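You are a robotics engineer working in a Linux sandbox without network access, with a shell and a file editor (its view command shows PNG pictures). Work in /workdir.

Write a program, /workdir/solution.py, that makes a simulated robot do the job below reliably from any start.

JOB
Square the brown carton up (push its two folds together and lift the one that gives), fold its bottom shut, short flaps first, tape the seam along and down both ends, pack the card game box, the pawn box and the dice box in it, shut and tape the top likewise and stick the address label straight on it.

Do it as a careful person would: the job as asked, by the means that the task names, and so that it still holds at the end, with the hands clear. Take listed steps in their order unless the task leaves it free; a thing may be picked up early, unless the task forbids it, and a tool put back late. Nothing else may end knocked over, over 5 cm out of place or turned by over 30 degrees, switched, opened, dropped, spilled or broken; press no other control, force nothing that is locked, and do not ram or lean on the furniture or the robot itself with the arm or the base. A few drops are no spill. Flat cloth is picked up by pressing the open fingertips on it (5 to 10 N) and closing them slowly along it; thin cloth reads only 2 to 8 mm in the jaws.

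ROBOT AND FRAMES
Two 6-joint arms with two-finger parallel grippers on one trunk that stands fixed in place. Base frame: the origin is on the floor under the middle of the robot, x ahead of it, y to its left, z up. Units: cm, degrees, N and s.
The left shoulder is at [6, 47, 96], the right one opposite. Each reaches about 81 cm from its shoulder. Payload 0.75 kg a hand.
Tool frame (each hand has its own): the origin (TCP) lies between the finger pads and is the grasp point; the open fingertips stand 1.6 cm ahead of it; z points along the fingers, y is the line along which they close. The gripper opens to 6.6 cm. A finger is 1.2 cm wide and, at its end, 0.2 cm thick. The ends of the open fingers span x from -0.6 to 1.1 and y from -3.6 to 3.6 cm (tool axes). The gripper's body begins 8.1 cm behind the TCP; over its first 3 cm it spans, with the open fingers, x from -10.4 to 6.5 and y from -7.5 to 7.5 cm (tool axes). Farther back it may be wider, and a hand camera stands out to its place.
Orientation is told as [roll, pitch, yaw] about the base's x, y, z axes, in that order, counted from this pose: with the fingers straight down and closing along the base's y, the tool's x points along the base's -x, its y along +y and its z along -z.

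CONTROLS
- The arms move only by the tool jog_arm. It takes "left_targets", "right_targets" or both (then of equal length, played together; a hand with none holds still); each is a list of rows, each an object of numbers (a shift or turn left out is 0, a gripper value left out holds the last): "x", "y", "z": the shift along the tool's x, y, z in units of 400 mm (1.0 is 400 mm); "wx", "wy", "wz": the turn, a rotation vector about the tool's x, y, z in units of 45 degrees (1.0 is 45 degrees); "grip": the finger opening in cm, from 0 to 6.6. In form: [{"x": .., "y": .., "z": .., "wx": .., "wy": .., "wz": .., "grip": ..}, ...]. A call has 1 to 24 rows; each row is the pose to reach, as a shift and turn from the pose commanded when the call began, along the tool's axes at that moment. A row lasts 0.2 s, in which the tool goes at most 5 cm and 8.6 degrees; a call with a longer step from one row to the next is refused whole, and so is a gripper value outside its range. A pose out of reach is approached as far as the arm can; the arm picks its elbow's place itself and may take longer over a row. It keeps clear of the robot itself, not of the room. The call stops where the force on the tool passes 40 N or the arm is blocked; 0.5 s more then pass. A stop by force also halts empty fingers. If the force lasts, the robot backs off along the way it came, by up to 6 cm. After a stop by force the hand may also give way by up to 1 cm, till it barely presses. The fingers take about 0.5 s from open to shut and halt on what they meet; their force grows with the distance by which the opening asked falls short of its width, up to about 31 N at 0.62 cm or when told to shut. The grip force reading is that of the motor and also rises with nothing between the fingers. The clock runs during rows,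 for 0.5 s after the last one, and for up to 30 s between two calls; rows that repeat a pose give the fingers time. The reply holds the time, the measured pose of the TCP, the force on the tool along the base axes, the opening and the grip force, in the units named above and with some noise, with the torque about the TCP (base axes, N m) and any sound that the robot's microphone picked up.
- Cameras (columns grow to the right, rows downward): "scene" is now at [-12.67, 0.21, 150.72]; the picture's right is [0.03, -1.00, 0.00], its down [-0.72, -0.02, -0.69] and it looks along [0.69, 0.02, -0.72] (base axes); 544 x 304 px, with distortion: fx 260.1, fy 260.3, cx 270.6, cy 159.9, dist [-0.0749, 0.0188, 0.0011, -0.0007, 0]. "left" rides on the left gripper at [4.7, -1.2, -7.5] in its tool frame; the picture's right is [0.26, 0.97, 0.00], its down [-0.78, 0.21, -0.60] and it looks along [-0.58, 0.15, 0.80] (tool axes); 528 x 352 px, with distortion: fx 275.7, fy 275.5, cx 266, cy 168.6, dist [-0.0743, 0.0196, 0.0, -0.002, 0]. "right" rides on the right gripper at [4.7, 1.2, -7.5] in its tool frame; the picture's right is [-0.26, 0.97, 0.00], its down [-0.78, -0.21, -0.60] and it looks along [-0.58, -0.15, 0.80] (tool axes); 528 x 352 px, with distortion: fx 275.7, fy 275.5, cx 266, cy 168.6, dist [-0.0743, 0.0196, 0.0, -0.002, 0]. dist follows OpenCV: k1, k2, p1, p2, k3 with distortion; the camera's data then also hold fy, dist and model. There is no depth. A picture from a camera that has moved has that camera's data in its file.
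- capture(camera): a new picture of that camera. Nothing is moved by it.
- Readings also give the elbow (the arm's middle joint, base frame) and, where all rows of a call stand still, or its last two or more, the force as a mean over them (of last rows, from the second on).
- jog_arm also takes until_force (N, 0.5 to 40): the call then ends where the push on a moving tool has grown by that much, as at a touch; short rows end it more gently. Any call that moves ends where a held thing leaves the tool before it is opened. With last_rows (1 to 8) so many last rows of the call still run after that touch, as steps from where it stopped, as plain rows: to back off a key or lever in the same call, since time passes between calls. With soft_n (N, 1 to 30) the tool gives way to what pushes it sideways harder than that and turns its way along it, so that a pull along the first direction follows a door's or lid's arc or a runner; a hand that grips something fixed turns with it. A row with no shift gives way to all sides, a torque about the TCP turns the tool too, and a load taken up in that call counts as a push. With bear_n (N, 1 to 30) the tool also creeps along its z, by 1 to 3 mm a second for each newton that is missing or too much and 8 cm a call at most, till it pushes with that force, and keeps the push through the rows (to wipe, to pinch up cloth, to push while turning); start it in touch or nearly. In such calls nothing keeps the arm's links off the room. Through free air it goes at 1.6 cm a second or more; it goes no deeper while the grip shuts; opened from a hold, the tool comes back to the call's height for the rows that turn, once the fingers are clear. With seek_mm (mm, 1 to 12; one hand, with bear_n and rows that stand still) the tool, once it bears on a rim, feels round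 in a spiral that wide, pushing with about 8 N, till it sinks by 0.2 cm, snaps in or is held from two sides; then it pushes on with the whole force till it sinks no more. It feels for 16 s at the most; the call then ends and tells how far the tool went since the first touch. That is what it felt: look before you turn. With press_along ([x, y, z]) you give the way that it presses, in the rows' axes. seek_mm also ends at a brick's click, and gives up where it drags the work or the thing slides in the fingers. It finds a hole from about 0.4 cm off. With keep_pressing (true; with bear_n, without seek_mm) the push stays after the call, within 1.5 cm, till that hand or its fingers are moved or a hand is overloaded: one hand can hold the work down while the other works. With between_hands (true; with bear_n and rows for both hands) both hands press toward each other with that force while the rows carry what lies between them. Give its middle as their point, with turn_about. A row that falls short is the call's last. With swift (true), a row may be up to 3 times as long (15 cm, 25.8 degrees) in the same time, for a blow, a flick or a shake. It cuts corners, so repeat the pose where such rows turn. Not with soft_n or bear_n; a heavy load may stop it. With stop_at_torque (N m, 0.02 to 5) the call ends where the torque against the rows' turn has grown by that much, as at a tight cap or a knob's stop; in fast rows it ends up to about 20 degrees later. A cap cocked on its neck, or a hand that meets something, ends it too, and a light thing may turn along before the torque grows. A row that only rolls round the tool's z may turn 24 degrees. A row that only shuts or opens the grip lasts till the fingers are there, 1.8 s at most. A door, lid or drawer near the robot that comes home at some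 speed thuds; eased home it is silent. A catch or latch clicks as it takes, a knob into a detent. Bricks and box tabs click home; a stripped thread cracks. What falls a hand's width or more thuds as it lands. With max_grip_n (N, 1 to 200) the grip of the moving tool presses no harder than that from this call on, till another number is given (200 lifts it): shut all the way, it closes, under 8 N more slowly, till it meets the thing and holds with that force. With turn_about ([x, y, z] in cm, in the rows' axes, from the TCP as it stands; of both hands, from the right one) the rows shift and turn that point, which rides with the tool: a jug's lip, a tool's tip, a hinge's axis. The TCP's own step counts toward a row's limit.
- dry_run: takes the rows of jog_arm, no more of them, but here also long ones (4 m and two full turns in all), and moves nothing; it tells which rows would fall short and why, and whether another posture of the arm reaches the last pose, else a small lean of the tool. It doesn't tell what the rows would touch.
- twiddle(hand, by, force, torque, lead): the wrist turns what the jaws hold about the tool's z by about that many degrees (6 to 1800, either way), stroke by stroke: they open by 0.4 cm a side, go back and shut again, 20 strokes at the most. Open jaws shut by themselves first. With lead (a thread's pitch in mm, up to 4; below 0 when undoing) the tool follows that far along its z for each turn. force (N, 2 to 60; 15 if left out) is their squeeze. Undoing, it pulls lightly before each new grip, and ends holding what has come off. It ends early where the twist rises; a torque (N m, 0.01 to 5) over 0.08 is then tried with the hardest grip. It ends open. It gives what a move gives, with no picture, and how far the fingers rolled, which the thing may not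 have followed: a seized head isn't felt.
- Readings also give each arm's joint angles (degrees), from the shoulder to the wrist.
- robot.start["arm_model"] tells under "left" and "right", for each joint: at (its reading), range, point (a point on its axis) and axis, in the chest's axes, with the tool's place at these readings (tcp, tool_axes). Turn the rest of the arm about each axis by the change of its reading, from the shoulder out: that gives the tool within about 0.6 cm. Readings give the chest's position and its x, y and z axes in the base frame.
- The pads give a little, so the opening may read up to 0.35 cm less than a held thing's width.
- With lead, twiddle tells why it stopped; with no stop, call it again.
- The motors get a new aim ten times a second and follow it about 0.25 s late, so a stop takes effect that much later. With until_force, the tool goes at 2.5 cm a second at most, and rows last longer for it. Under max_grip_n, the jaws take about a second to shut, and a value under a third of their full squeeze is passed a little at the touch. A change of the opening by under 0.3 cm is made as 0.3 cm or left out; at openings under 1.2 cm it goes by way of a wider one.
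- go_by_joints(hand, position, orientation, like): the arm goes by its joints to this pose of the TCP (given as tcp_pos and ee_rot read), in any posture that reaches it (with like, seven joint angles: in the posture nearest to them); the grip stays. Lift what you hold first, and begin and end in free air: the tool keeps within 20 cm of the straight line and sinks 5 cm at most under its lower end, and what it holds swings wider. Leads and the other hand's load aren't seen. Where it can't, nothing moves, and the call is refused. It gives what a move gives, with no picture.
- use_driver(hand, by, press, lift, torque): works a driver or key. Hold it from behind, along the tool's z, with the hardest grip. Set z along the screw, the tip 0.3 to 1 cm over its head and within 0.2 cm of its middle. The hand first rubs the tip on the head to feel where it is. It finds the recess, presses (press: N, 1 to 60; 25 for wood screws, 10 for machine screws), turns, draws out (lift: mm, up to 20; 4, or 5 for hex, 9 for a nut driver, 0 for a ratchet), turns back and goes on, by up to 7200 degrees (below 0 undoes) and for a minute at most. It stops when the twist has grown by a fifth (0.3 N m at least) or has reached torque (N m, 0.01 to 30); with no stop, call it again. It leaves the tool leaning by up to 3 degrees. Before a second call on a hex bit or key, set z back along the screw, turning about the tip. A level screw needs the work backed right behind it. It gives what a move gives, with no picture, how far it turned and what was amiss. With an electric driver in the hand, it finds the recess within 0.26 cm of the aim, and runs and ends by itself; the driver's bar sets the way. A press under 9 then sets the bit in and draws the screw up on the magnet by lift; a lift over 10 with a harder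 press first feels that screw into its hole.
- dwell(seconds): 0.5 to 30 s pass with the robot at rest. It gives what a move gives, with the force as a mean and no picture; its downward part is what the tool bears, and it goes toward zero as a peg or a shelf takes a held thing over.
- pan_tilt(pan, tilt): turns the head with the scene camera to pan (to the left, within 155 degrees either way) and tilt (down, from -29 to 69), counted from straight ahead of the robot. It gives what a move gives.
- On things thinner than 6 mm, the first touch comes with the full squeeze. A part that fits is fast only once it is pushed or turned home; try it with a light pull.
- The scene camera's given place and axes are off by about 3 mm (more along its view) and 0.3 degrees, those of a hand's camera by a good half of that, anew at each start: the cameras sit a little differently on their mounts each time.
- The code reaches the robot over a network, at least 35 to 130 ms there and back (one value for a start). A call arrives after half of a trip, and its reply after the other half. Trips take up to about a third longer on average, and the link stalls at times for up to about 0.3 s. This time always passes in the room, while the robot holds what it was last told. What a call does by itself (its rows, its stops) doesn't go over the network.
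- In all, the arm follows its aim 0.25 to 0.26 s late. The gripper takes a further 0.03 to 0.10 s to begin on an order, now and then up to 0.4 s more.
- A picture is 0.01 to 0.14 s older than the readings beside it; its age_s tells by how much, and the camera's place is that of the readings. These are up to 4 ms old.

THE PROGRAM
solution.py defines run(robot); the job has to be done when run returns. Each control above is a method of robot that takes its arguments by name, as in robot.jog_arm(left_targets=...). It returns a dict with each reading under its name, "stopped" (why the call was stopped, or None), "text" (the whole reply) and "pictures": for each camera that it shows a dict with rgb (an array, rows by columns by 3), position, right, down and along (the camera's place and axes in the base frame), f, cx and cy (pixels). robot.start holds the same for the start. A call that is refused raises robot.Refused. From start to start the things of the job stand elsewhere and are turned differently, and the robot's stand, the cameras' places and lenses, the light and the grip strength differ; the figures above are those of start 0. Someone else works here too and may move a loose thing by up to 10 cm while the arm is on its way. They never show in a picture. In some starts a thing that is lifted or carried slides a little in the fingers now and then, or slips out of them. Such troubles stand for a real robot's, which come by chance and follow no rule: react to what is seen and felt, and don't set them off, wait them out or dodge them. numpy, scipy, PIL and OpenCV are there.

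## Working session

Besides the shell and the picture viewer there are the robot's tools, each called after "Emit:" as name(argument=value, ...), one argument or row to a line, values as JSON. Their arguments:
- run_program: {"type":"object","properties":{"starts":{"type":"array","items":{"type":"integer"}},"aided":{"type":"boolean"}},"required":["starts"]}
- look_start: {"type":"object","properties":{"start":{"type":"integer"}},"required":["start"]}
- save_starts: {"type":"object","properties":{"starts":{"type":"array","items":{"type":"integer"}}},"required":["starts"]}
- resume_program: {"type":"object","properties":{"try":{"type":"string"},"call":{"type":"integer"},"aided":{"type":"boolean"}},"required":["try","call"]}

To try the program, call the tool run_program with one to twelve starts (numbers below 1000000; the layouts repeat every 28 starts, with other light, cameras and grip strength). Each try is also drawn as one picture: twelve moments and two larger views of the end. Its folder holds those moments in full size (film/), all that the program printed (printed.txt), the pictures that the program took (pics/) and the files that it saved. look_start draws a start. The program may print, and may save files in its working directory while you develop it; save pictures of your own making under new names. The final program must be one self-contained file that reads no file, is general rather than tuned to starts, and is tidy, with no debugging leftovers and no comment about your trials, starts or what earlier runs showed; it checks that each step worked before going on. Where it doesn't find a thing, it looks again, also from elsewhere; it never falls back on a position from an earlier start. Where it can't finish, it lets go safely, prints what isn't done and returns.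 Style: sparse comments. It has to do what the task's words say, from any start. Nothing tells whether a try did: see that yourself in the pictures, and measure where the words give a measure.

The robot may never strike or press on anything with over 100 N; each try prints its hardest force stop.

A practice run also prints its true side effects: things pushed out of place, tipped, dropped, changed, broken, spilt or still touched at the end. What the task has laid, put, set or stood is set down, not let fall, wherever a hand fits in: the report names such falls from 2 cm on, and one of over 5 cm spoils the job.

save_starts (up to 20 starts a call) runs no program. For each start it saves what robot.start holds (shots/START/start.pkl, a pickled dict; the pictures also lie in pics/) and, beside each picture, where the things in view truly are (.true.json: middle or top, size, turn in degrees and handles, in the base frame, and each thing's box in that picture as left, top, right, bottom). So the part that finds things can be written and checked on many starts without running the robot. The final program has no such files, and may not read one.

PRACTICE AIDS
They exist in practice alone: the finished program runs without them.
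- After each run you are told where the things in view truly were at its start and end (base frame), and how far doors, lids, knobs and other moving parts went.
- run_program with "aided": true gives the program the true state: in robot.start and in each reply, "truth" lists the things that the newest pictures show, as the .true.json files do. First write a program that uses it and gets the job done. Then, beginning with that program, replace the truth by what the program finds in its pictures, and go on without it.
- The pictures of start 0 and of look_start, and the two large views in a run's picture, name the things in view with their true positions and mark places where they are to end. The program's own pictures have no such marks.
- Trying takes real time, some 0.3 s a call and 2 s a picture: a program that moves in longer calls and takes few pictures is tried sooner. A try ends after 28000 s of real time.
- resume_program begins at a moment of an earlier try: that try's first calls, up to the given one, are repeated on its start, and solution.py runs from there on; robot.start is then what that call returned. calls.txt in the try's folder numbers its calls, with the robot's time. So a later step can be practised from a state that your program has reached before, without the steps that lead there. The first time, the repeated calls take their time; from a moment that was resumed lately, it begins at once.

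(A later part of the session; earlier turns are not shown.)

```bash
cd /workdir && ./lg 095_start102 | cut -c1-220 | head -80; wc -l src/*
```

```text
runs/095_start102
[18] see tape gun q0.94 err [-0.1 -0.4] -1 
[18] see label q1.00 err [-0.2 -0.1] 0 
[18] see card game box q1.00 err [-0.1 -0.1] 1 
[18] see pawn box q0.95 err [-0.2 -0.3] 0 
[18] see dice box q0.99 err [-0.3 -0.3] 1 
[19] see [49.2 -23.6 76.8] yaw 81.8 z [0.99 -0.14 0] th 3.7 [0 0 0 0] q0.99 
[19] shift 6 lean (0, 25)
[22] see [49.2 -23.6 76.8] yaw 81.7 z [0.99 -0.14 0] th 3.8 [0 0 0 0] q0.98 err [-0.5 -0] 0.3 th+2 [0 0 0 0]
[25] PRINT the fold slipped off the fingers; trying again
[25] at square_up press
[30] see [45.5 -18.9 77.7] yaw 81.7 z [0.99 -0.14 0] th 9.8 [0 0 0 0] q0.98 
[30] shift 6 lean (0, 5)
[33] see [45.3 -18.7 77.7] yaw 82.6 z [0.99 -0.13 0] th 10.1 [0 0 0 0] q0.98 err [-1.9 0.7] -1.3 th+8 [0 0 0 0]
[36] PRINT the fold slipped off the fingers; trying again
[36] at square_up press
[41] see [43.8 -16.7 76.7] yaw 82.1 z [0.99 -0.14 0] th 3.1 [0 0 0 0] q1.00 
[41] shift 8.24 lean (0, 0)
[44] see [43.7 -16.7 76.8] yaw 82.0 z [0.99 -0.14 0] th 3.4 [0 0 0 0] q0.99 err [-0.5 -0.1] 0.0 th+1 [0 0 0 0]
[47] PRINT the fold slipped off the fingers; trying again
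[47] at square_up press
[52] see [42.4 -13.5 76.7] yaw 84.1 z [0.99 -0.1 0] th 3.0 [0 0 0 0] q1.00 
[52] shift 11.42 lean (0, 0)
[55] see [42.2 -13.5 76.9] yaw 84.4 z [1 -0.1 0] th 4.1 [0 0 0 0] q0.99 err [-0.6 -0] 0.4 th+2 [0 0 0 0]
[58] Traceback (most recent call last):
@run @experiment @set_up @insist @square_up @press <run_path>.Failed: the fold slipped off the fingers
[58] real time 248.25
   203 src/10_geom.py
   439 src/20_arm.py
    93 src/30_board.py
   110 src/35_sight.py
    74 src/40_carton.py
   122 src/45_tape.py
   276 src/50_station.py
   729 src/60_steps.py
   188 src/90_dev.py
  2234 total
```

```bash
cd /workdir && cat src/10_geom.py src/20_arm.py
```

```text
"""Squares a carton, tapes its bottom, packs it, tapes its top and labels it. Units: cm, degrees."""
import contextlib
import copy
import itertools
import re
from functools import partial

import cv2
import numpy as np
from scipy.optimize import least_squares, minimize
from scipy.spatial.distance import cdist
from scipy.spatial.transform import Rotation

X, Y, Z = np.eye(3)
DOWN = np.diag([-1.0, 1.0, -1.0])
TABLE = 75.9


class Failed(Exception):
    """A step has not worked."""


class Jammed(Failed):
    """The long flaps have not gone down."""


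def vec(*a):
    return np.array(a, float)


def unit(v):
    return np.asarray(v, float) / np.linalg.norm(v)


def turn(w):
    return cv2.Rodrigues(np.radians(np.asarray(w, float)))[0]


def turn_of(R):
    return Rotation.from_matrix(R).as_rotvec(degrees=True)


def from_rpy(angles):
    return Rotation.from_euler('xyz', angles, degrees=True).as_matrix() @ DOWN


def to_rpy(R):
    return Rotation.from_matrix(R @ DOWN).as_euler('xyz', degrees=True)


def aim(z, y):
    """Axes with this z and a y as near to the given one as can be."""
    z = unit(z)
    y = unit(y - z * (z @ y))
    return np.column_stack([np.cross(y, z), y, z])


def sind(a):
    return np.sin(np.radians(a))


def cosd(a):
    return np.cos(np.radians(a))


def wrap(a, period=360):
    return (a + period / 2) % period - period / 2


def heading(azimuth, dip=0):
    return vec(cosd(azimuth) * cosd(dip), sind(azimuth) * cosd(dip), -sind(dip))


def pointing(azimuth, dip):
    """Tool axes that point this way, with the fingers side by side and the camera underneath."""
    return aim(heading(azimuth, dip), heading(azimuth + 90))


class Pose:
    def __init__(self, p=(0, 0, 0), R=np.eye(3)):
        self.p, self.R = np.array(p, float), np.array(R, float)

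    def __matmul__(self, other):
        if isinstance(other, Pose):
            return Pose(self.p + self.R @ other.p, self.R @ other.R)
        return self.p + np.asarray(other, float) @ self.R.T

    def inv(self):
        return Pose(-self.R.T @ self.p, self.R.T)

    def shifted(self, d):
        return Pose(self.p + d, self.R)

    def turned(self, w, about=None):
        about = self.p if about is None else about
        return Pose(about + turn(w) @ (self.p - about), turn(w) @ self.R)

    def nudged(self, x):
        return Pose(self.p + x[3:6], turn(x[:3]) @ self.R)

    def minus(self, other):
        return np.r_[turn_of(self.R @ other.R.T), self.p - other.p]

    def toward(self, other, part):
        return self.nudged(other.minus(self) * part)

    @property
    def yaw(self):
        return np.degrees(np.arctan2(self.R[1, 0], self.R[0, 0]))


def flat_pose(x, y, yaw, z=TABLE):
    return Pose((x, y, z), turn(Z * yaw))


class Block:
    """A solid box between two corners given in its own frame."""

    def __init__(self, pose, low, high):
        self.pose, self.low, self.high = pose, vec(*low), vec(*high)

    def distance(self, points):
        local = (points - self.pose.p) @ self.pose.R
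        out = np.maximum(self.low - local, local - self.high)
        return np.linalg.norm(np.maximum(out, 0), axis=-1) + np.minimum(out.max(-1), 0)

    def points(self, count=2):
        return self.pose @ np.array(list(itertools.product(*np.linspace(self.low, self.high, count).T)))


class Camera:
    def __init__(self, name, picture):
        self.name, self.image = name, np.asarray(picture['rgb'], np.float32)
        axes = np.column_stack([picture[k] for k in ('right', 'down', 'along')])
        self.pose = Pose(picture['position'], Rotation.from_matrix(axes).as_matrix())
        self.f = vec(picture['f'], picture.get('fy', picture['f']))
        self.centre = vec(picture['cx'], picture['cy'])
        self.dist = np.array(picture.get('dist', np.zeros(5)), float)

    def at(self, pose):
        other = copy.copy(self)
        other.pose = pose
        return other

    def project(self, points):
        c = (points - self.pose.p) @ self.pose.R
        depth = np.maximum(c[..., 2], 1e-3)
        x, y = c[..., 0] / depth, c[..., 1] / depth
        k1, k2, p1, p2, k3 = self.dist
        r2 = np.minimum(x * x + y * y, 2.5)
        gain = 1 + r2 * (k1 + r2 * (k2 + r2 * k3))
        u = x * gain + 2 * p1 * x * y + p2 * (r2 + 2 * x * x)
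        v = y * gain + 2 * p2 * x * y + p1 * (r2 + 2 * y * y)
        return np.clip(np.stack([u, v], -1) * self.f + self.centre, -3000, 3000)

    def pixels(self, uv, image=None):
        """Values at these pixels; not a number outside the picture."""
        image = self.image if image is None else image
        uv = np.asarray(uv, np.float32)
        flat = uv.reshape(-1, 2)
        padded = np.resize(flat, (len(flat) // 1024 + 1, 1024, 2))
        out = cv2.remap(image, padded, None, cv2.INTER_LINEAR, borderMode=cv2.BORDER_CONSTANT,
                        borderValue=(np.nan,) * 4)
        return out.reshape(-1, *image.shape[2:])[:len(flat)].reshape(*uv.shape[:-1], *image.shape[2:])

    def sample(self, points, image=None):
        return self.pixels(self.project(points), image)

    def covered(self, solids):
        """The pixels of these convex solids, each given by its corners."""
        mask = np.zeros(self.image.shape[:2], np.uint8)
        for corners in solids:
            if ((corners - self.pose.p) @ self.pose.R[:, 2]).min() > 0.5:
                cv2.fillConvexPoly(mask, cv2.convexHull(np.round(self.project(corners)).astype(np.int32)), 1)
        return mask > 0

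    def across(self, points, tangents, reach, half=0.4):
        """Colour profiles across lines, in half pixels from their left to their right as seen."""
        uv = self.project(points)
        along = self.project(points + tangents * half) - uv
        normal = np.c_[-along[:, 1], along[:, 0]] / (np.linalg.norm(along, axis=1, keepdims=True) + 1e-9)
        steps = np.arange(-reach, reach + 0.01, 0.5)[None, :, None] * normal[:, None]
        profiles = sum(self.pixels((uv + k * along)[:, None] + steps) for k in (-1, -0.5, 0, 0.5, 1)) / 5
        return uv, normal, profiles


def peaks(response):
    """Offset (pixels from the middle) and height of each profile's best inner peak."""
    response = np.nan_to_num(response)
    rows, best = np.arange(len(response)), response.argmax(1)
    inner = np.clip(best, 1, response.shape[1] - 2)
    a, b, c = (response[rows, inner + k] for k in (-1, 0, 1))
    fine = np.clip(0.5 * (a - c) / (a - 2 * b + c - 1e-9), -0.5, 0.5)
    return (inner + fine - (response.shape[1] - 1) / 2) / 2, np.where(best == inner, b, 0)


def saturation(rgb):
    return (rgb.max(-1) - rgb.min(-1)) / (rgb.max(-1) + 5)


def tip(p, R, at=(0, 0, 1.6)):
    """The tool pose that puts the fingertips, or another point of the tool, at p."""
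    return Pose(np.asarray(p, float) - R @ np.asarray(at, float), R)


JOINTS = [0, 1, 3, 4, 5, 6]
MOST_STRETCH = 59.4
# Degrees by which a joint trails: by friction alone, and per kg m of load by friction and by giving way.
LAG = vec(0.17, 0.27, 0.25, 0.22, 0.18, 0.28)
LOAD_LAG = vec(0.0, 0.8, 0.7, 2.0, 1.0, 1.0)
SAG = vec(3.0, 1.35, 1.35, 4.0, 3.0, 4.0)
STIFFNESS = vec(1.05, 4.6, 4.0, 0.6, 1.1, 0.18)  # N m per degree
MOST_STRAIN = vec(3.0, 0.0, 0.0, 2.0, 1.2, 1.0)
# Joint offsets, then the camera's turn and shift on its mount, then the shift of the arm's foot.
CALIBRATION_SPREAD = np.r_[[2.5] * 6, [0.2] * 3, [0.2] * 3, 0.7, 0.7, 0.15]
# Corners of the gripper's rail, of the housing opposite its camera, and of that camera.
HAND = np.vstack([list(itertools.product(*sides)) for sides in (
    ((-2.5, 2.5), np.linspace(-7.6, 7.6, 7), (-10.3, -7.6)),
    ((-11.5, -9, -6.5), (-3, 0, 3), (-14, -9.5)),
    ((4.5, 6.4), (-2.5, 0, 2.5), (-9.5, -7.3)))])


def finger_points(opening, side, spare=0.0):
    return np.array([(x * (0.55 + 0.34 * back + spare), side * (opening / 2 + y), 1.6 - back + spare) for x in (-1, 1)
                     for back in (0, 1.3, 2.6, 4.4, 6.6) for y in (0.07 * back - spare, 0.2 + 0.39 * back + spare)])


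def hand_points(opening):
    return np.vstack([HAND, finger_points(opening, -1)[1::2], finger_points(opening, 1)[1::2]])


class Arm:
    """Kinematics of one arm, with what pictures of the board have told about its errors."""

    def __init__(self, name, start):
        model, chest = start['arm_model'][name], np.array(start['chest position'], float)
        self.name, self.side = name, 1 if name == 'left' else -1
        self.home = np.array(model['at'])[JOINTS]
        self.limits = np.array(model['range'])[JOINTS]
        self.points = np.array(model['point'])[JOINTS] + chest
        self.axes = np.array([unit(model['axis'][j]) for j in JOINTS])
        self.tool = Pose(model['tcp'] + chest, Rotation.from_matrix(np.array(model['tool_axes']).T).as_matrix())
        self.errors = np.zeros(len(CALIBRATION_SPREAD))
        self.doubt = np.diag(CALIBRATION_SPREAD ** 2)
        self.trim = np.zeros(6)
        self.read(start)
        self.mount = self.reading.inv() @ Camera(name, start['pictures'][name]).pose
        self.empty()
        self.restart()

    def empty(self):
        """Forgets what the hand held: its name and width, mass and middle, outline, and the way it came."""
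        self.held, self.load, self.cargo, self.trail = None, (0.0, np.zeros(3)), np.zeros((0, 3)), []
        self.contact = Z

    def read(self, reply):
        self.reading = Pose(reply[self.name + '_tcp_pos'], from_rpy(reply[self.name + '_ee_rot']))
        self.joints = np.array(reply[self.name + '_joint angles'])[JOINTS]
        self.opening, self.squeeze = reply[self.name + '_gripper_width'], reply[self.name + '_gripper_force']
        self.force = np.array(reply[self.name + '_ft_force']) #dev

    def restart(self, command=None):
        self.command, self.adrift = command or self.reading, command is None
        self.goal, self.goal_joints = self.pose, self.joints + self.errors[:6]
        self.lead, self.push, self.strain = np.zeros(6), np.zeros(3), np.zeros(6)

    def chain(self, q):
        R, t, points, axes = np.eye(3), np.zeros(3), [], []
        for point, axis, angle in zip(self.points, self.axes, q - self.home):
            points.append(R @ point + t)
            axes.append(R @ axis)
            step = turn(axis * angle)
            t, R = t + R @ (point - step @ point), R @ step
        return Pose(t, R) @ self.tool, np.array(points), np.array(axes)

    @property
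    def bounds(self):
        return self.limits.T + self.errors[:6] + [[2], [-2]]

    def stretch(self, pose):
        """The distance from the shoulder to the wrist."""
        return np.linalg.norm(pose @ (-20 * Z) - self.points[1] - self.errors[12:])

    def within_reach(self, pose):
        """The pose, leaned a little toward the shoulder where the arm is too short for it."""
        stretch, point = self.stretch(pose), pose @ self.contact
        if stretch < MOST_STRETCH:
            return pose
        axis = np.cross(pose @ (-20 * Z) - point, self.points[1] - point) / stretch
        return pose.turned(unit(axis) * min(10, np.degrees((stretch - MOST_STRETCH) / np.linalg.norm(axis))), point)

    def solve(self, pose, q, rounds=30, free_wrist=False):
        """True joint angles near q for this pose, and how far they miss it."""
        pose = self.within_reach(pose).shifted(-self.errors[12:])
        low, high = self.bounds + free_wrist * np.outer([-999, 999], [0, 0, 0, 1, 1, 1])
        for _ in range(rounds):
            now, points, axes = self.chain(q)
            miss = np.r_[pose.p - now.p, 20 * cv2.Rodrigues(pose.R @ now.R.T)[0].ravel()]
            if np.linalg.norm(miss) < 0.01:
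                break
            J = np.vstack([np.cross(axes, now.p - points).T, 20 * axes.T])
            step = np.degrees(J.T @ np.linalg.solve(J @ J.T + 0.3 * np.eye(6), miss))
            q = np.clip(q + step / max(1, np.abs(step).max() / 20), low, high)
        return q, np.linalg.norm(miss)

    def postures(self, pose):
        """The joint angles for this pose with the wrist bent either way."""
        if self.stretch(pose) > MOST_STRETCH + 4:
            return []
        wrist = pose @ (-20 * Z) - self.points[1]
        seed = vec(-self.side * np.degrees(np.arctan2(wrist[1], wrist[0])), 10, 90, 0, 60, 0)
        q, miss = self.solve(pose, seed, rounds=80, free_wrist=True)
        both = [wrap(q), wrap(q * [1, 1, 1, 1, -1, 1] + [0, 0, 0, 180, 0, 180])]
        return [q for q, miss in (self.solve(pose, q) for q in both) if miss < 0.3]

    def follow(self, q, poses):
        """Joint angles along straight legs through the poses; None if out of reach or if the wrist would whirl."""
        track = [q]
        for a, b in zip(poses, poses[1:]):
            gap = b.minus(a)
            count = int(max(np.linalg.norm(gap[:3]) / 8, np.linalg.norm(gap[3:]) / 3)) + 1
            for i in range(count):
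                q, miss = self.solve(a.toward(b, (i + 1) / count), q)
                if miss > 0.5 or np.abs(q - track[-1]).max() > 25:
                    return None
                track.append(q)
        return np.array(track)

    def best_track(self, poses):
        """The easiest way through the poses from any posture, with its cost."""
        tracks = [t for t in (self.follow(q, poses) for q in self.postures(poses[0])) if t is not None]
        costs = [np.abs(np.diff(t, axis=0)).max(initial=0) + np.abs(t[0] - self.goal_joints).max() / 20
                 + np.maximum(15 - np.minimum(t - self.bounds[0], self.bounds[1] - t), 0).max() for t in tracks]
        strained = 5 * max(0, max(map(self.stretch, poses)) - 57)
        return (tracks[np.argmin(costs)], min(costs) + strained) if tracks else (None, np.inf)

    def easiest(self, ways):
        return min(ways, key=lambda poses: self.best_track(poses)[1])

    def either_way(self, poses):
        """These poses or the same with the hand rolled half round."""
        return self.easiest([poses, [pose @ Pose(R=turn(180 * Z)) for pose in poses]])

    def hull(self, q):
        """Balls that cover the arm, the hand and what it holds: middles and radii."""
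        tool, points, _ = self.chain(q)
        wrist = tool @ (-20 * Z)
        links = np.vstack([np.linspace(points[1], points[2], 5), np.linspace(points[2], wrist, 9),
                           np.linspace(wrist, tool @ (-13 * Z), 3)])
        hand = tool @ np.vstack([hand_points(self.opening), self.cargo])
        return np.vstack([links, hand]) + self.errors[12:], np.r_[[3.8] * len(links), [0] * len(hand)]

    def true_pose(self, errors):
        change = self.chain(self.joints + errors[:6])[0].minus(self.chain(self.joints)[0])
        return self.reading.nudged(change).shifted(errors[12:])

    @property
    def pose(self):
        return self.true_pose(self.errors)

    @property
    def eye(self):
        return self.mount.nudged(self.errors[6:12])

    def camera_pose(self, errors=None):
        errors = self.errors if errors is None else errors
        return self.true_pose(errors) @ self.mount.nudged(errors[6:12])

    def learn(self, seen, spread):
        """Kalman update with a camera pose measured on the board."""
        noise = spread + np.diag(np.repeat([0.15, 0.08], 3) ** 2)
        errors = self.errors.copy()
        for _ in range(2):
            guess = self.camera_pose(errors)
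            H = np.array([self.camera_pose(errors + 0.1 * e).minus(guess) * 10 for e in np.eye(len(errors))]).T
            gain = self.doubt @ H.T @ np.linalg.inv(H @ self.doubt @ H.T + noise)
            errors = self.errors + gain @ (seen.minus(guess) + H @ (errors - self.errors))
        change = errors - self.errors
        self.errors, self.doubt = errors, self.doubt - gain @ H @ self.doubt
        self.goal_joints = self.goal_joints + change[:6]
        self.goal = self.chain(self.goal_joints)[0].shifted(errors[12:])

    def levers(self, q):
        tool, points, axes = self.chain(q)
        return np.cross(axes, tool @ self.contact - points) / 100

    def torques(self, q):
        """What the weight of the arm and its load puts on each joint (kg m)."""
        tool, points, axes = self.chain(q)
        masses = ((0.8, 0.35 * points[1] + 0.65 * points[2], 2), (0.75, (points[2] + tool @ (-20 * Z)) / 2, 3),
                  (0.8, tool @ (-11 * Z), 6), (self.load[0], tool @ self.load[1], 6))
        return sum(mass * np.cross(axes, at - points)[:, 2] * (np.arange(6) < joints) for mass, at, joints in masses) / -100

    def needed_strain(self):
        """How far to lead the soft joints so that they stop giving way to the present load."""
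        miss = self.goal_joints - self.joints - self.errors[:6]
        return np.clip(self.strain + 0.8 * miss, -MOST_STRAIN, MOST_STRAIN)

    def plan(self, poses, push, strain, ramp):
        """For each pose the push (N), the joint angles, the side of their friction, and the pose to command."""
        q, lead, steps = self.goal_joints, self.lead, []
        efforts = np.linspace(np.r_[self.push, self.strain], np.r_[push, strain], ramp + 1)
        for k, pose in enumerate(poses):
            push, strain = np.split(efforts[min(k + 1, ramp)], [3])
            after, miss = self.solve(pose, q)
            if miss > 1.5:
                raise Failed(f'the {self.name} hand cannot reach {np.round(pose.p)}')
            torques = self.torques(after)
            q, lead = after, np.clip(lead + 6 * (after - q), -1, 1)
            ahead = lead * (LAG + LOAD_LAG * np.abs(torques)) - SAG * torques + self.trim
            ahead = ahead + self.levers(q) @ push / STIFFNESS + strain
            steps.append((pose, push, strain, q, lead, self.chain(q - self.errors[:6] + ahead)[0]))
        return steps

    def row(self, command, grip):
        local = self.command.inv() @ command
        values = np.r_[local.p / 40, turn_of(local.R) / 45]
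        row = dict(zip(('x', 'y', 'z', 'wx', 'wy', 'wz'), map(float, values)))
        return row if grip is None else dict(row, grip=float(grip))


def short_steps(plans):
    """Splits the steps whose commands lie farther apart than a row may go."""
    short, last = {arm: [] for arm in plans}, {arm: arm.command for arm in plans}
    for steps in zip(*plans.values()):
        gaps = [step[-1].minus(last[arm]) for arm, step in zip(plans, steps)]
        count = int(max(max(np.linalg.norm(g[:3]) / 8.4, np.linalg.norm(g[3:]) / 4.8) for g in gaps)) + 1
        for arm, step in zip(plans, steps):
            short[arm] += [(*step[:-1], last[arm].toward(step[-1], (i + 1) / count)) for i in range(count)]
            last[arm] = step[-1]
    return short


def spare_room(room, wanted):
    """How much more room than wanted there is all along a track; near a cramped end, less will do."""
    rise = 0.3 * np.arange(len(room)) - 0.5
    return (room - np.minimum(wanted, np.minimum(room[0] + rise, room[-1] + rise[::-1]))).min()


class Body:
    """Both arms and the cameras, moved along paths of true poses."""

    def __init__(self, robot):
        self.robot = robot
        self.left, self.right = Arm('left', robot.start), Arm('right', robot.start)
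        self.arms, self.sounds = (self.left, self.right), ''
        self.things = {'table': Block(Pose(), (0, -99, 0), (150, 99, TABLE)),
                       'stand': Block(Pose(), (-40, -60, 0), (21, 60, 83.5))}

    def take(self, reply):
        for arm in self.arms:
            arm.read(reply)
            if reply['stopped']:
                arm.restart()
        self.sounds += str(reply.get('heard') or '')
        return reply

    def heard(self, sound):
        """Whether this sound has come since the last time of asking."""
        found, self.sounds = sound in self.sounds, self.sounds.replace(sound, '')
        return found

    def drive(self, paths, speed=15.0, grip=None, push=None, firm=False, spin=32.0, **options):
        """Plays {arm: poses} together at this speed (cm/s), each hand pushing with the force given for it."""
        fine, ramp = {arm: [arm.goal] for arm in paths}, 0
        pushes = {arm: np.zeros(3) if push is None else push.get(arm, np.zeros(3)) for arm in paths}
        change = max(np.linalg.norm(pushes[arm] - arm.push) for arm in paths)
        for k in range(max(map(len, paths.values()))):
            legs = {arm: (fine[arm][-1], poses[min(k, len(poses) - 1)]) for arm, poses in paths.items()}
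            gaps = [b.minus(a) for a, b in legs.values()]
            count = max(max(np.linalg.norm(g[3:]) / speed, np.linalg.norm(g[:3]) / spin) for g in gaps)
            count = max(1, int(np.ceil(max(count / 0.2, 0 if k else change / 2.5) - 1e-6)))
            ramp = ramp or count
            for arm, (a, b) in legs.items():
                fine[arm] += [a.toward(b, (i + 1) / count) for i in range(count)]
        plans = {arm: arm.plan(poses[1:], pushes[arm], arm.needed_strain() * firm, ramp) for arm, poses in fine.items()}
        self.play(plans, grip if isinstance(grip, dict) else dict.fromkeys(paths, grip), options)

    def play(self, plans, grips, options):
        losses = 0
        while any(plans.values()):
            plans = short_steps(plans)
            rows = {arm.name + '_targets': [arm.row(step[-1], grips.get(arm)) for step in steps[:24]]
                    for arm, steps in plans.items()}
            stopped = self.take(self.robot.jog_arm(**rows, **options))['stopped']
            # A pad that comes off the card also counts as a thing lost, so the opening decides.
            row = stopped and re.search(r'row (\d+)', stopped)
            done = int(row[1]) - 1 if row else 0 if stopped else 24
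            for arm, steps in plans.items():
                arm.trail += [step[3] for step in steps[:done:4]]
                if not stopped:
                    arm.goal, arm.push, arm.strain, arm.goal_joints, arm.lead, arm.command = steps[:24][-1]
            self.check_holds()
            losses += bool(stopped)
            if stopped and ('left the tool' not in stopped or losses > 5):
                raise Failed(stopped)
            plans = {arm: steps[done:] for arm, steps in plans.items()}

    def move(self, arm, *poses, **options):
        self.drive({arm: poses}, **options)

    def glide(self, arm, *stops):
        """Moves gently through these joint angles."""
        stops = [arm.goal_joints, *stops]
        track = np.vstack([np.linspace(a, b, int(np.abs(b - a).max() / 24) + 2)[1:] for a, b in zip(stops, stops[1:])])
        self.move(arm, *(arm.chain(q)[0].shifted(arm.errors[12:]) for q in track), spin=41)

    def settle(self, *arms, within=0.2, tries=2):
        """Trims the command until the readings are at the goal; for free air only."""
        for _ in range(tries):
            misses = {arm: arm.goal.minus(arm.pose) for arm in arms}
            off = [arm for arm, m in misses.items() if np.linalg.norm(m * np.repeat([0.2, 1], 3)) > within]
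            if not off:
                return
            for arm in off:
                miss = arm.goal_joints - arm.joints - arm.errors[:6]
                miss[np.abs(miss) < 0.12] = 0
                arm.trim = np.clip(arm.trim + 0.7 * miss * (np.abs(arm.lead) == 1), -1.5, 1.5)
                arm.lead = np.where(miss == 0, arm.lead, np.sign(miss))
            self.drive({arm: [arm.goal] for arm in off})

    def grip(self, arm, opening, force=200):
        rows = {arm.name + '_targets': [arm.row(arm.command, opening)] * 2}
        self.take(self.robot.jog_arm(**rows, max_grip_n=force))

    def lower(self, arm, name, pose):
        """Lowers the open fingers around a thing."""
        self.move(arm, pose, speed=5)
        if arm.pose.p[2] > pose.p[2] + 0.9:
            raise Failed(f'a finger has landed on the {name}')

    def seize(self, arm, name, least, most, force=200):
        """Shuts the fingers on a thing, which has to keep them so far apart."""
        self.grip(arm, 0, force)
        S(arm) #dev
        if not least <= arm.opening <= most:
            raise Failed(f'the fingers missed the {name}')
        arm.held, arm.trail = (name, least), [arm.goal_joints]

    def release(self, arm, opening):
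        arm.empty()
        self.grip(arm, opening)

    def check_holds(self):
        for arm in self.arms:
            if arm.held and arm.opening < 0.8 * arm.held[1]:
                name = arm.held[0]
                arm.empty()
                raise Failed(f'the {name} slipped out of the fingers')

    def let_go(self):
        """Takes back what the hands carry, opens them and draws them clear."""
        paths = {}
        for arm in self.arms:
            with contextlib.suppress(Failed):
                for q in arm.trail[::-1] if arm.held else ():
                    self.jump(arm, q)
            arm.empty()
            back = Z if arm.goal.R[2, 2] < -0.85 else unit(0.3 * Z - arm.goal.R[:, 2])
            paths[arm], q = [arm.goal] * 3, arm.goal_joints
            for distance in range(2, 25, 2):
                if self.room(arm, [q])[0] > (3 if distance > 10 else 9):
                    break
                q, miss = arm.solve(arm.goal.shifted(distance * back), q)
                paths[arm] += [arm.goal.shifted(distance * back)] * int(miss < 1)
        with contextlib.suppress(Failed):
            self.drive(paths, speed=8, grip=6.6, max_grip_n=200)

    def room(self, arm, track, ignore=()):
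        """For each set of joint angles, the least distance between this arm and anything else."""
        other = self.left if arm is self.right else self.right
        others, reach = other.hull(other.goal_joints)
        blocks = [block for name, block in self.things.items() if name not in ignore]
        return np.array([min((cdist(points, others) - reach - radii[:, None]).min() - 1,
                             *((block.distance(points) - radii).min() for block in blocks))
                         for points, radii in map(arm.hull, track)])

    def effort(self, arm, poses, *touched):
        """How awkward and how cramped it is for this arm to follow the poses."""
        track, cost = arm.best_track(poses)
        if track is None:
            return cost
        room = self.room(arm, track, ('table', *touched))
        return cost + 8 * max(0, 2.5 - room.min()) + 6 * np.mean(np.maximum(0, 3.5 - room) ** 2)

    def jump(self, arm, q, splits=3):
        """Goes by the joints, which also makes the commanded pose known."""
        aimed = np.clip(q - arm.errors[:6] - SAG * arm.torques(q), *(arm.limits + [0.5, -0.5]).T)
        command = arm.chain(aimed)[0]
        try:
            reply = self.robot.go_by_joints(hand=arm.name, position=command.p.tolist(),
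                                            orientation=to_rpy(command.R).tolist(), like=np.insert(aimed, 2, 0).tolist())
        except self.robot.Refused as refusal:
            if not splits:
                raise Failed(f'the {arm.name} arm would not move: {refusal}')
            self.jump(arm, (arm.goal_joints + q) / 2, splits - 1)
            return self.jump(arm, q, splits - 1)
        stopped = self.take(reply)['stopped']
        arm.restart(None if stopped else command)
        arm.trim, arm.trail = np.zeros(6), arm.trail + [arm.goal_joints]
        self.check_holds()
        if stopped:
            raise Failed(f'the {arm.name} arm was stopped: {stopped}')

    def travel(self, arm, goal):
        """Goes to these joint angles, over and around what is in the way."""
        start, chance = arm.goal_joints, np.random.default_rng(0)
        up, out = vec(0, -12, 0, 0, 0, 0), vec(-15, 0, 0, 0, 0, 0)
        routes = [[]] + [[start + a * up + c * out, goal + b * up + c * out]
                         for c in (0, 1, 3) for a, b in ((1, 1), (2, 2), (3, 3), (1, 3), (3, 1))]
        routes += [[start + up, (start + goal) / 2 + 2 * up + chance.normal(0, 30, 6), goal + up] for _ in range(30)]
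        best = (-np.inf, None, None)
        for route in routes:
            stops = [start, *np.clip(np.reshape(route, (-1, 6)), *arm.bounds), goal]
            legs = [np.linspace(a, b, int(np.abs(b - a) @ (1, 1, 0.8, 0.4, 0.4, 0.2) / 4) + 2)
                    for a, b in zip(stops, stops[1:])]
            room = self.room(arm, np.vstack(legs))
            best = max(best, (spare_room(room, 3.5), room, stops), key=lambda choice: choice[0])
            if best[0] > 0:
                break
        _, room, stops = best
        if spare_room(room, 1.3) < -0.3:
            raise Failed(f'the {arm.name} arm found no free way')
        for q in stops[1:]:
            self.jump(arm, q)

    def reach(self, arm, pose, then=(), **options):
        """Goes through free air to the pose, in a posture from which the further poses can be followed."""
        track, _ = arm.best_track([pose, *then])
        if track is None:
            raise Failed(f'the {arm.name} arm has no posture for the work at {np.round(pose.p)}')
        arm.opening = max(arm.opening, options.get('grip', 0))
        straight = arm.follow(arm.goal_joints, [arm.goal, pose])
        direct = straight is not None and np.abs(straight[-1] - track[0]).max() < 20 and not arm.adrift
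        if direct:
            direct = spare_room(self.room(arm, straight), 2.5) > 0 and np.abs(np.diff(straight, axis=0)).max() < 16
        if not direct:
            self.travel(arm, track[0])
        self.move(arm, pose, **{'speed': 20, 'spin': 40, **options})

    def picture(self, name):
        return Camera(name, self.robot.capture(camera=name)['pictures'][name])
```

```bash
cd /workdir && sed -n 1,330p src/60_steps.py
```

```text
# For each box: how high over the board it is let go in the carton, and how far the hand is rolled there.
STOWAGE = {'card game box': (1.3, 9), 'pawn box': (1.3, -9), 'dice box': (4.2, -9)}
LABEL_PLACE = Pose((0, 4.0, CARD / 2))
# The angles through which a short flap is folded, each with the push that it takes inward and downward.
SHORT_FOLD = np.array([(8, 1.5, 0), (20, 3, 0.5), (35, 4, 2), (50, 3.5, 3), (70, 2, 4), (90, 0, 5), (118, -1, 5)])


def lever(angle):
    """How far from its hinge a flap at this angle is pushed."""
    return np.interp(angle, (45, 90), (6.0, 5.2))


def pinch(x, z):
    """The hand that holds the label's free end, in the frame of the label as it lies flat."""
    return tip((x, 0, z), aim(heading(0, 25), -Z))


PEEL = [pinch(-4.4, 1.1), pinch(-4.2, 2), pinch(-3.4, 4.2), pinch(-2.2, 6.6), pinch(-2.2, 12)]
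OVER_LABEL = [tip((x, 0, z), pointing(0, 90)) for x, z in ((3.5, 6), (5, 0), (-5, 0))]


class Job(Station):
    def insist(self, step, sides=(), tries=4):
        """Does a step; where it fails, clears the hands, looks anew and does it again."""
        for attempt in range(tries):
            try:
                if attempt:
                    self.let_go()
                    self.maybe += tuple(self.carton.variants(sides))
                    self.see_carton(sides)
                return step()
            except (Failed, self.robot.Refused) as trouble:
                if attempt == tries - 1:
                    raise
                print(f'{trouble}; trying again')
                TROUBLE(self) #dev

    def closed_in(self, way):
        """How much nearer to each other the hands have come than they were sent, along this way from left to right."""
        return sum(arm.side * (arm.pose.p - arm.goal.p) @ way for arm in self.arms)

    def square_up(self, forces):
        """Pushes the folds together, lifts the right one and bends it on past square, against the spring-back."""
        left, right = self.arms
        start, first, force = self.carton.base, self.carton.angle if self.carton.angle > 7 else 2, next(forces)
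        across = start.R @ Y
        shift = min(max(start.p[1] + 17, 6), (self.board.inv() @ start.p)[1] + 9)

        def base(angle):
            return start.shifted(-across * np.interp(angle, (45, 60, 75, 88), (0, min(shift, 7), min(shift, 12), shift)))

        def stop(angle, lean, off=0.0, up=0.0):
            tilt = np.interp(angle, (15, 45, 60, 75, 88), (22, 28, 35, 40, 44))
            axes = turn(Z * lean[0]) @ turn(-Y * lean[1]) @ aim(heading(-90, 90 - tilt), X)
            touch = vec(-2.5, LONG / 2 + 0.3 + off, 1.1 * sind(tilt) + angle / 90 + up)
            return base(angle) @ tip(touch, axes, (-0.55, 0, 1.6))

        def lift(angle, off=0.0, up=0.0):
            tilt = np.interp(angle, (30, 70, 100, 150), (3.5, 10, 10, 4))
            touch = vec(-2.5, 6.5 - LONG / 2 - WIDE * cosd(angle) - off, 2 * CARD + WIDE * sind(angle) + up)
            return base(angle) @ tip(touch, from_rpy((tilt, 0, 0)), (0, 3.3, 1.6))

        def press(angle, squeeze, up=0.0):
            self.drive({left: [stop(min(angle, 88), lean)], right: [lift(angle, up=up)]}, speed=2 + angle / 20,
                       push={left: -squeeze * across - 3.5 * Z * (angle < 20), right: squeeze * across})
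            if angle in (8, 15): S(left, right); TC(self) #dev
            if self.closed_in(-across) > 2.2:
                raise Failed('the fold slipped off the fingers')

        def stops(lean):
            return [stop(0, lean, -3, 6), stop(0, lean, 1.6, 1), *(stop(angle, lean) for angle in (0, 45, 60, 75, 88)),
                    stop(88, lean, 4, 1), stop(88, lean, 5, 7)]

        lean = min(itertools.product((0, 15, 30), range(0, 31, 5)),
                   key=lambda lean: sum(lean) / 4 + self.effort(left, stops(lean), 'carton', *BOXES))
        P('shift', shift, 'lean', lean) #dev
        self.reach(right, lift(first, 1, 7), [lift(angle) for angle in (first, 45, 90, 135)], grip=6.6)
        self.reach(left, stop(0, lean, -3, 6), stops(lean), grip=0)
        self.watch_carton()
        self.drive({left: [stop(0, lean, -3, 1.1), stop(0, lean, 1.6, 1.1), stop(0, lean, 1.2, 0.3)],
                    right: [lift(first, 1, 3), lift(first, 1, 1), lift(first, 0.8, -0.15)]}, speed=5)
        self.move(left, stop(0, lean, 0.9), speed=2, push={left: -3.5 * Z})
        press(first, force, up=-0.15)
        for angle, squeeze in ((8, force), (15, force), (30, 9), (45, 7), (60, 5), (75, 4), (88, 4)):
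            if angle > first:
                press(angle, squeeze)
        self.expect(Carton.lying(base(88), 100))
        self.drive({left: [stop(88, lean, 4, 1)], right: [lift(100, up=0.4)]}, speed=5, push={right: 2 * across - 8 * Z})
        self.move(left, stop(88, lean, 5, 7))
        self.park(left)
        self.move(right, *(lift(angle, up=0.6) for angle in (110, 120, 128, 136)), speed=6,
                  push={right: 1.5 * across - 6 * Z})
        self.take(self.robot.dwell(seconds=8))
        self.move(right, *(lift(angle, up=0.6) for angle in (120, 105, 95)), speed=8)
        self.move(right, *(lift(angle, up=0.8) for angle in (85, 75)), lift(70, 1, 5), speed=3)
        self.expect(Carton.lying(base(88), 80))
        if self.see_carton().angle < 66:
            raise Failed('the carton has sprung back')

    def stand_up(self, spot):
        """Stands the lying tube on its far end, by the upper long flap of the near one."""
        if self.carton.upright:
            return
        arm, was = self.right, self.carton.other_end()
        goal = Carton.standing(*spot.p[:2], spot.yaw, was.angle)
        hinge, along, normal = was.flap(RIGHT_SIDE, 0)

        def carried(part, up, nearer):
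            tilt = min(90, 126 * part)
            x, y, _ = was.pose.p + (goal.pose.p - was.pose.p) * min(1, 2 * part) - X * nearer * sind(180 * part)
            axes = turn(Z * (spot.yaw - was.pose.yaw) * part) @ was.pose.R @ turn(X * tilt)
            return Pose((x, y, TABLE + (HIGH / 2 + FLAP) * sind(tilt) + (WIDE / 2 + CARD) * cosd(tilt) + up), axes)

        def way(slant, nearer):
            grip = tip(hinge + along * 5.5 + X * sind(slant), aim(X * sind(slant) - along * cosd(slant), -normal))
            stages = (0, 2.5), *((k / 7, 6) for k in range(1, 7)), (1, 2), (1, 0)
            return [*(was.pose @ grip.shifted(along * back) for back in (7, 0)),
                    *(carried(part, up, nearer) @ grip for part, up in stages)]

        poses = arm.easiest(way(slant, nearer) for slant in (10, 20, 0) for nearer in (0, 4, 8))
        self.reach(arm, poses[0], poses[1:], grip=4)
        self.watch_carton()
        self.move(arm, poses[1], speed=6)
        self.seize(arm, 'carton', 0.1, 0.7)
        self.expect(goal, self.carton)
        arm.load = (0.08, 10 * Z)
        self.move(arm, *poses[2:-1], speed=8)
        arm.load = (0.0, np.zeros(3))
        self.move(arm, poses[-1], speed=3)
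        self.release(arm, 4)
        self.move(arm, poses[-1].shifted(5 * Z), speed=8)
        if not self.see_carton().upright:
            raise Failed('the carton has not stayed up')

    def swivel(self, spot, slack=1):
        """Brings the standing carton to the spot and turns it, by the long flap that is easier to hold."""
        arm = self.right

        def way(side, slant):
            hinge, along, _ = was.flap(side, min(was.flaps[side], 46))
            grip = tip(vec(0, *hinge[1:]) + along * 5.5, turn(X * slant) @ aim(-along, Y))
            clear = grip @ Pose(-5 * Z)
            carried = [was.pose.toward(goal.pose, t).shifted(1.5 * Z) @ grip for t in np.linspace(0, 1, 7)]
            poses = arm.either_way([was.pose @ clear, was.pose @ grip, *carried, goal.pose @ grip, goal.pose @ clear])
            return arm.best_track(poses)[1] + 2 * abs(slant) + 20 * (side == LEFT_SIDE), poses

        for _ in range(4):
            was = self.carton
            goal = Carton.standing(*spot.p[:2], spot.yaw, was.angle, was.flaps, was.sealed)
            miss = goal.pose.minus(was.pose)
            if abs(miss[2]) < 5 * slack and np.linalg.norm(miss[3:]) < 1 + slack:
                return
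            poses = min(itertools.starmap(way, itertools.product(LONG_SIDES, (0, 12, 24, -12))), key=lambda way: way[0])[1]
            if abs(poses[1].minus(way(RIGHT_SIDE, 0)[1][1])).max() > 0.01: P('swivel unusual', was.flaps, to_rpy(poses[1].R)) #dev
            opening = 4 if min(was.flaps[2:]) < 35 else 3
            self.reach(arm, poses[0], poses[1:], grip=opening)
            self.watch_carton()
            self.move(arm, poses[1], speed=8)
            self.seize(arm, 'carton', 0.1, 0.7)
            self.expect(goal, *([was] if abs(miss[2]) > 45 else []))
            self.move(arm, *poses[2:-2], speed=8)
            self.move(arm, poses[-2], speed=3)
            self.release(arm, opening)
            self.move(arm, poses[-1], speed=8)
            self.see_carton()
        raise Failed('the carton could not be turned')

    def fold_short_flaps(self):
        """Both at once and with the pads' edges, a little toward the sharp corners, which also squares the tube."""
        self.swivel(self.spot(-60))
        carton, opening, sides = self.carton, 3.6, {self.right: FAR_END, self.left: NEAR_END}
        rest = carton.flaps[:2].copy()

        def hand(arm, angle, off=0.0, up=0.0):
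            squared = Carton(Pose(), np.interp(angle, (0, 30), (carton.angle, 90)))
            (hinge, along, normal), (_, _, slant, outward) = squared.flap(sides[arm], angle), squared.wall(sides[arm])
            dip = np.interp(angle, (0, 20, 35, 50, 70, 90, 130), (55, 70, 73, 67, 57, 55, 63))
            dip = min(dip, 65) if arm is self.left else dip
            touch = hinge + along * lever(angle) + normal * (CARD / 2 + off) + up * Z
            touch += slant * arm.side * np.clip(0.075 * (90 - carton.angle), -1.3, 1.3)
            return carton.pose @ tip(touch, aim(-outward * cosd(dip) - Z * sind(dip), Z), (0, -opening / 2, 1.6))

        def push(arm, angle):
            inward, down = (np.interp(angle, SHORT_FOLD[:, 0], SHORT_FOLD[:, k]) for k in (1, 2))
            return carton.pose.R @ vec(arm.side * inward, 0, -down)

        for arm, side in sides.items():
            way = [hand(arm, angle) for angle in np.maximum(SHORT_FOLD[:, 0], rest[side])]
            self.reach(arm, hand(arm, rest[side], 3, 3), way, grip=opening)
        self.watch_carton()
        self.drive({arm: [hand(arm, rest[side], 1)] for arm, side in sides.items()}, speed=8)
        for angle in SHORT_FOLD[:, 0]:
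            # A flap that is folded already is pressed down first, or the other would push the carton away.
            angles = np.maximum(angle, np.where(rest > 35, 80, rest))
            self.drive({arm: [hand(arm, angles[side])] for arm, side in sides.items()}, speed=4, firm=True,
                       push={arm: push(arm, angles[side]) for arm, side in sides.items()})
            if angle in (50,): TC(self) #dev
            if angle == 35:
                self.carton = Carton(carton.pose, 90, (*angles, *carton.flaps[2:]), carton.sealed)
                if abs(self.watch_carton(slack=3).angle - 90) > 25:
                    raise Failed('the carton is giving way sideways')
        self.drive({arm: [hand(arm, 90), hand(arm, 70), hand(arm, 70, 3, 3)] for arm in sides}, speed=6)
        self.carton.flaps[:2] = 60
        if min(self.see_carton(ENDS).flaps[:2]) < 35:
            raise Failed('a short flap is still up')

    def crease(self, side):
        """Squeezes a short flap against its wall until it stays below the rim."""
        self.swivel(self.spot(-60), 2.2)
        arm, carton = self.right, self.carton
        middle, _, slant, normal = carton.wall(side)

        def hand(up):
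            return carton.rim @ tip(middle - 1.7 * normal + 2 * slant + up * Z, pointing(180 - carton.angle, 76))

        self.reach(arm, hand(9.5), [hand(-4.1)], grip=6.6)
        self.watch_carton()
        self.move(arm, hand(-4.1), speed=7)
        self.grip(arm, 2.0)
        self.take(self.robot.dwell(seconds=10))
        P('crease', arm.opening, arm.squeeze) #dev
        if arm.squeeze < 0.8:
            raise Failed('the fingers missed a short flap')
        self.grip(arm, 6.6)
        self.move(arm, hand(9.5), speed=10)
        carton.flaps[side] = 94
        self.see_carton()

    def fold_long_flaps(self):
        """Folds both at once with the shut fingers; the left hand then holds them down."""
        self.swivel(self.spot(-32), 1 if max(self.carton.flaps[2:]) < 20 else 3.5)
        sides, rest = dict(zip(self.arms, LONG_SIDES)), dict(zip(self.arms, self.carton.flaps[2:]))
        first = min(0, *rest.values())

        def folded(arm, angle):
            """A flap that starts farther down keeps its lead, so that both push back alike."""
            return np.clip(angle + rest[arm] - min(rest.values()), rest[arm] - 15, 90)

        def hand(arm, angle, off=0.0, up=0.0):
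            hinge, along, normal = self.carton.flap(sides[arm], folded(arm, angle))
            hinge[0] = -1.5 - arm.side * np.interp(angle, (50, 90), (0, 2))
            touch = hinge + along * lever(angle) + normal * (CARD + off) + up * Z
            return self.carton.pose @ tip(touch, aim(heading(-50, 45) if arm is self.left else heading(90, 48), Y))

        def push(arm, angle):
            forces = (0, 2.4, 5.7, 7.2, 7.2) if arm is self.left else (0, 2.2, 4.5, 5.6, 6.5)
            force = np.interp(angle - min(rest.values()), (0, 8, 20, 35, 90), forces)
            return -force * self.carton.pose.R @ self.carton.flap(sides[arm], folded(arm, angle))[2]

        for arm in (self.right, self.left):
            self.reach(arm, hand(arm, first, 3, 4), [hand(arm, angle) for angle in (0, 35, 70, 90)], grip=0)
        self.watch_carton()
        self.drive({arm: [hand(arm, first, 2.5, 1), hand(arm, first, 1)] for arm in self.arms}, speed=8)
        for angle in (8, 20, 35, 50, 70, 90):
            # A hand that falls behind has to catch up, or it would push the carton away.
            for _ in range(3):
                self.drive({arm: [hand(arm, angle)] for arm in self.arms}, speed=4, firm=True,
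                           push={arm: push(arm, angle) for arm in self.arms})
                ROLL.append(f'{angle}:{self.closed_in(-self.carton.pose.R @ Y):.1f}') #dev
                if angle > 50 or self.closed_in(-self.carton.pose.R @ Y) > -0.8:
                    break
            if angle == 90: P('  lag', *ROLL); ROLL.clear() #dev
            self.carton.flaps[2:] = [max(rest[arm], folded(arm, angle)) for arm in self.arms]
            if angle == 35 and max(rest.values()) < 35:
                self.carton = self.watch_carton(LONG_SIDES, slack=4)
                if min(self.carton.flaps[2:]) < 15:
                    raise Jammed('a long flap is stuck against a short one')
        self.carton = self.watch_carton(slack=3)
        # One finger stays on the left flap while the other comes down on the right one.
        for axes, force in ((aim(heading(-50, 45), Y), 6.5), (pointing(-45, 45), 12)):
            self.hold(self.carton.rim @ tip((-3, 2.6, 0.2), axes, (0.55, 3.3, 1.6)), force, grip=6.6)
        self.move(self.right, self.right.goal.shifted(self.carton.pose.R @ vec(0, -4, 5)), speed=8)
        S(self.left) #dev
        if (self.see_carton(LONG_SIDES, [self.right]).flaps[2:] < (40, 64)).any():
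            raise Failed('a long flap has sprung up')
        self.carton.flaps[2:] = 90

    def hold(self, pose, force=12, **options):
        self.move(self.left, pose, speed=5, push={self.left: -force * Z}, **options)

    def tidy_gun(self):
        """Where the gun has got out of its place, draws it back there with its nose trailing."""
        arm = self.right

        def way():
            gun = self.things['tape gun'].pose
            grips = [gun_grip(0) @ Pose(R=turn(Z * roll)) for roll in (0, 180)]
            grips = [grip.turned(Y * lean, grip @ (1.6 * Z)) for grip in grips for lean in (0, -25, 25)]
            guns = [gun.shifted(8 * Z), gun, *(gun.toward(self.gun_home, t).shifted(Z) for t in np.linspace(0, 1, 5)),
                    self.gun_home, self.gun_home.shifted(8 * Z)]
            return min(([pose @ grip for pose in guns] for grip in grips),
                       key=lambda poses: self.effort(arm, poses, 'tape gun') + 60 * poses[0].R[2, 2])

        self.find('tape gun', [arm])
        away = self.gun_home.inv() @ self.things['tape gun'].pose
        if abs(away.yaw) < 14 and np.linalg.norm(away @ GUN_PIVOT - GUN_PIVOT) < 3.5:
            return
        poses = way()
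        self.lookout(arm, poses[1].p, poses)
        self.confirm(arm, 'tape gun')
        poses = way()
        self.reach(arm, poses[0], poses[1:], grip=5.5)
        self.lower(arm, 'tape gun', poses[1])
        self.seize(arm, 'tape gun', 1.7, 3.2, 12)
        self.move(arm, *poses[2:-1], speed=6)
        self.release(arm, 5.5)
        self.note('tape gun', self.gun_home)
        self.move(arm, poses[-1], speed=8)
        self.find('tape gun', [arm])

    def take_gun(self):
        """Grips the handle lightly, lets the gun swing down in the fingers and then holds it fast."""
        arm = self.right

        def way(twist, nearer):
            gun = self.things['tape gun'].pose
            askew, eased = gun.turned(Z * twist, gun @ GUN_PIVOT), gun.turned(Z * twist) @ Pose(-nearer * X)
            poses = [tipped(askew, 0), tipped(askew, 3)] + [tipped(eased, angle) for angle in np.linspace(5, GUN_TILT, 6)]
            return [poses[0].shifted(8 * Z), *poses, poses[-1].shifted(6 * Z - 2 * X)]

        def easiest():
            """At the end of the wrist's roll or of the arm's reach, the gun is first turned or drawn nearer a little."""
            best = min(itertools.product(range(-12, 13, 4), range(0, 10, 3)),
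                       key=lambda easing: arm.best_track(way(*easing))[1] + 2 * abs(easing[0]) + easing[1])
            P('gun', best) #dev
            return way(*best)

        self.tidy_gun()
```

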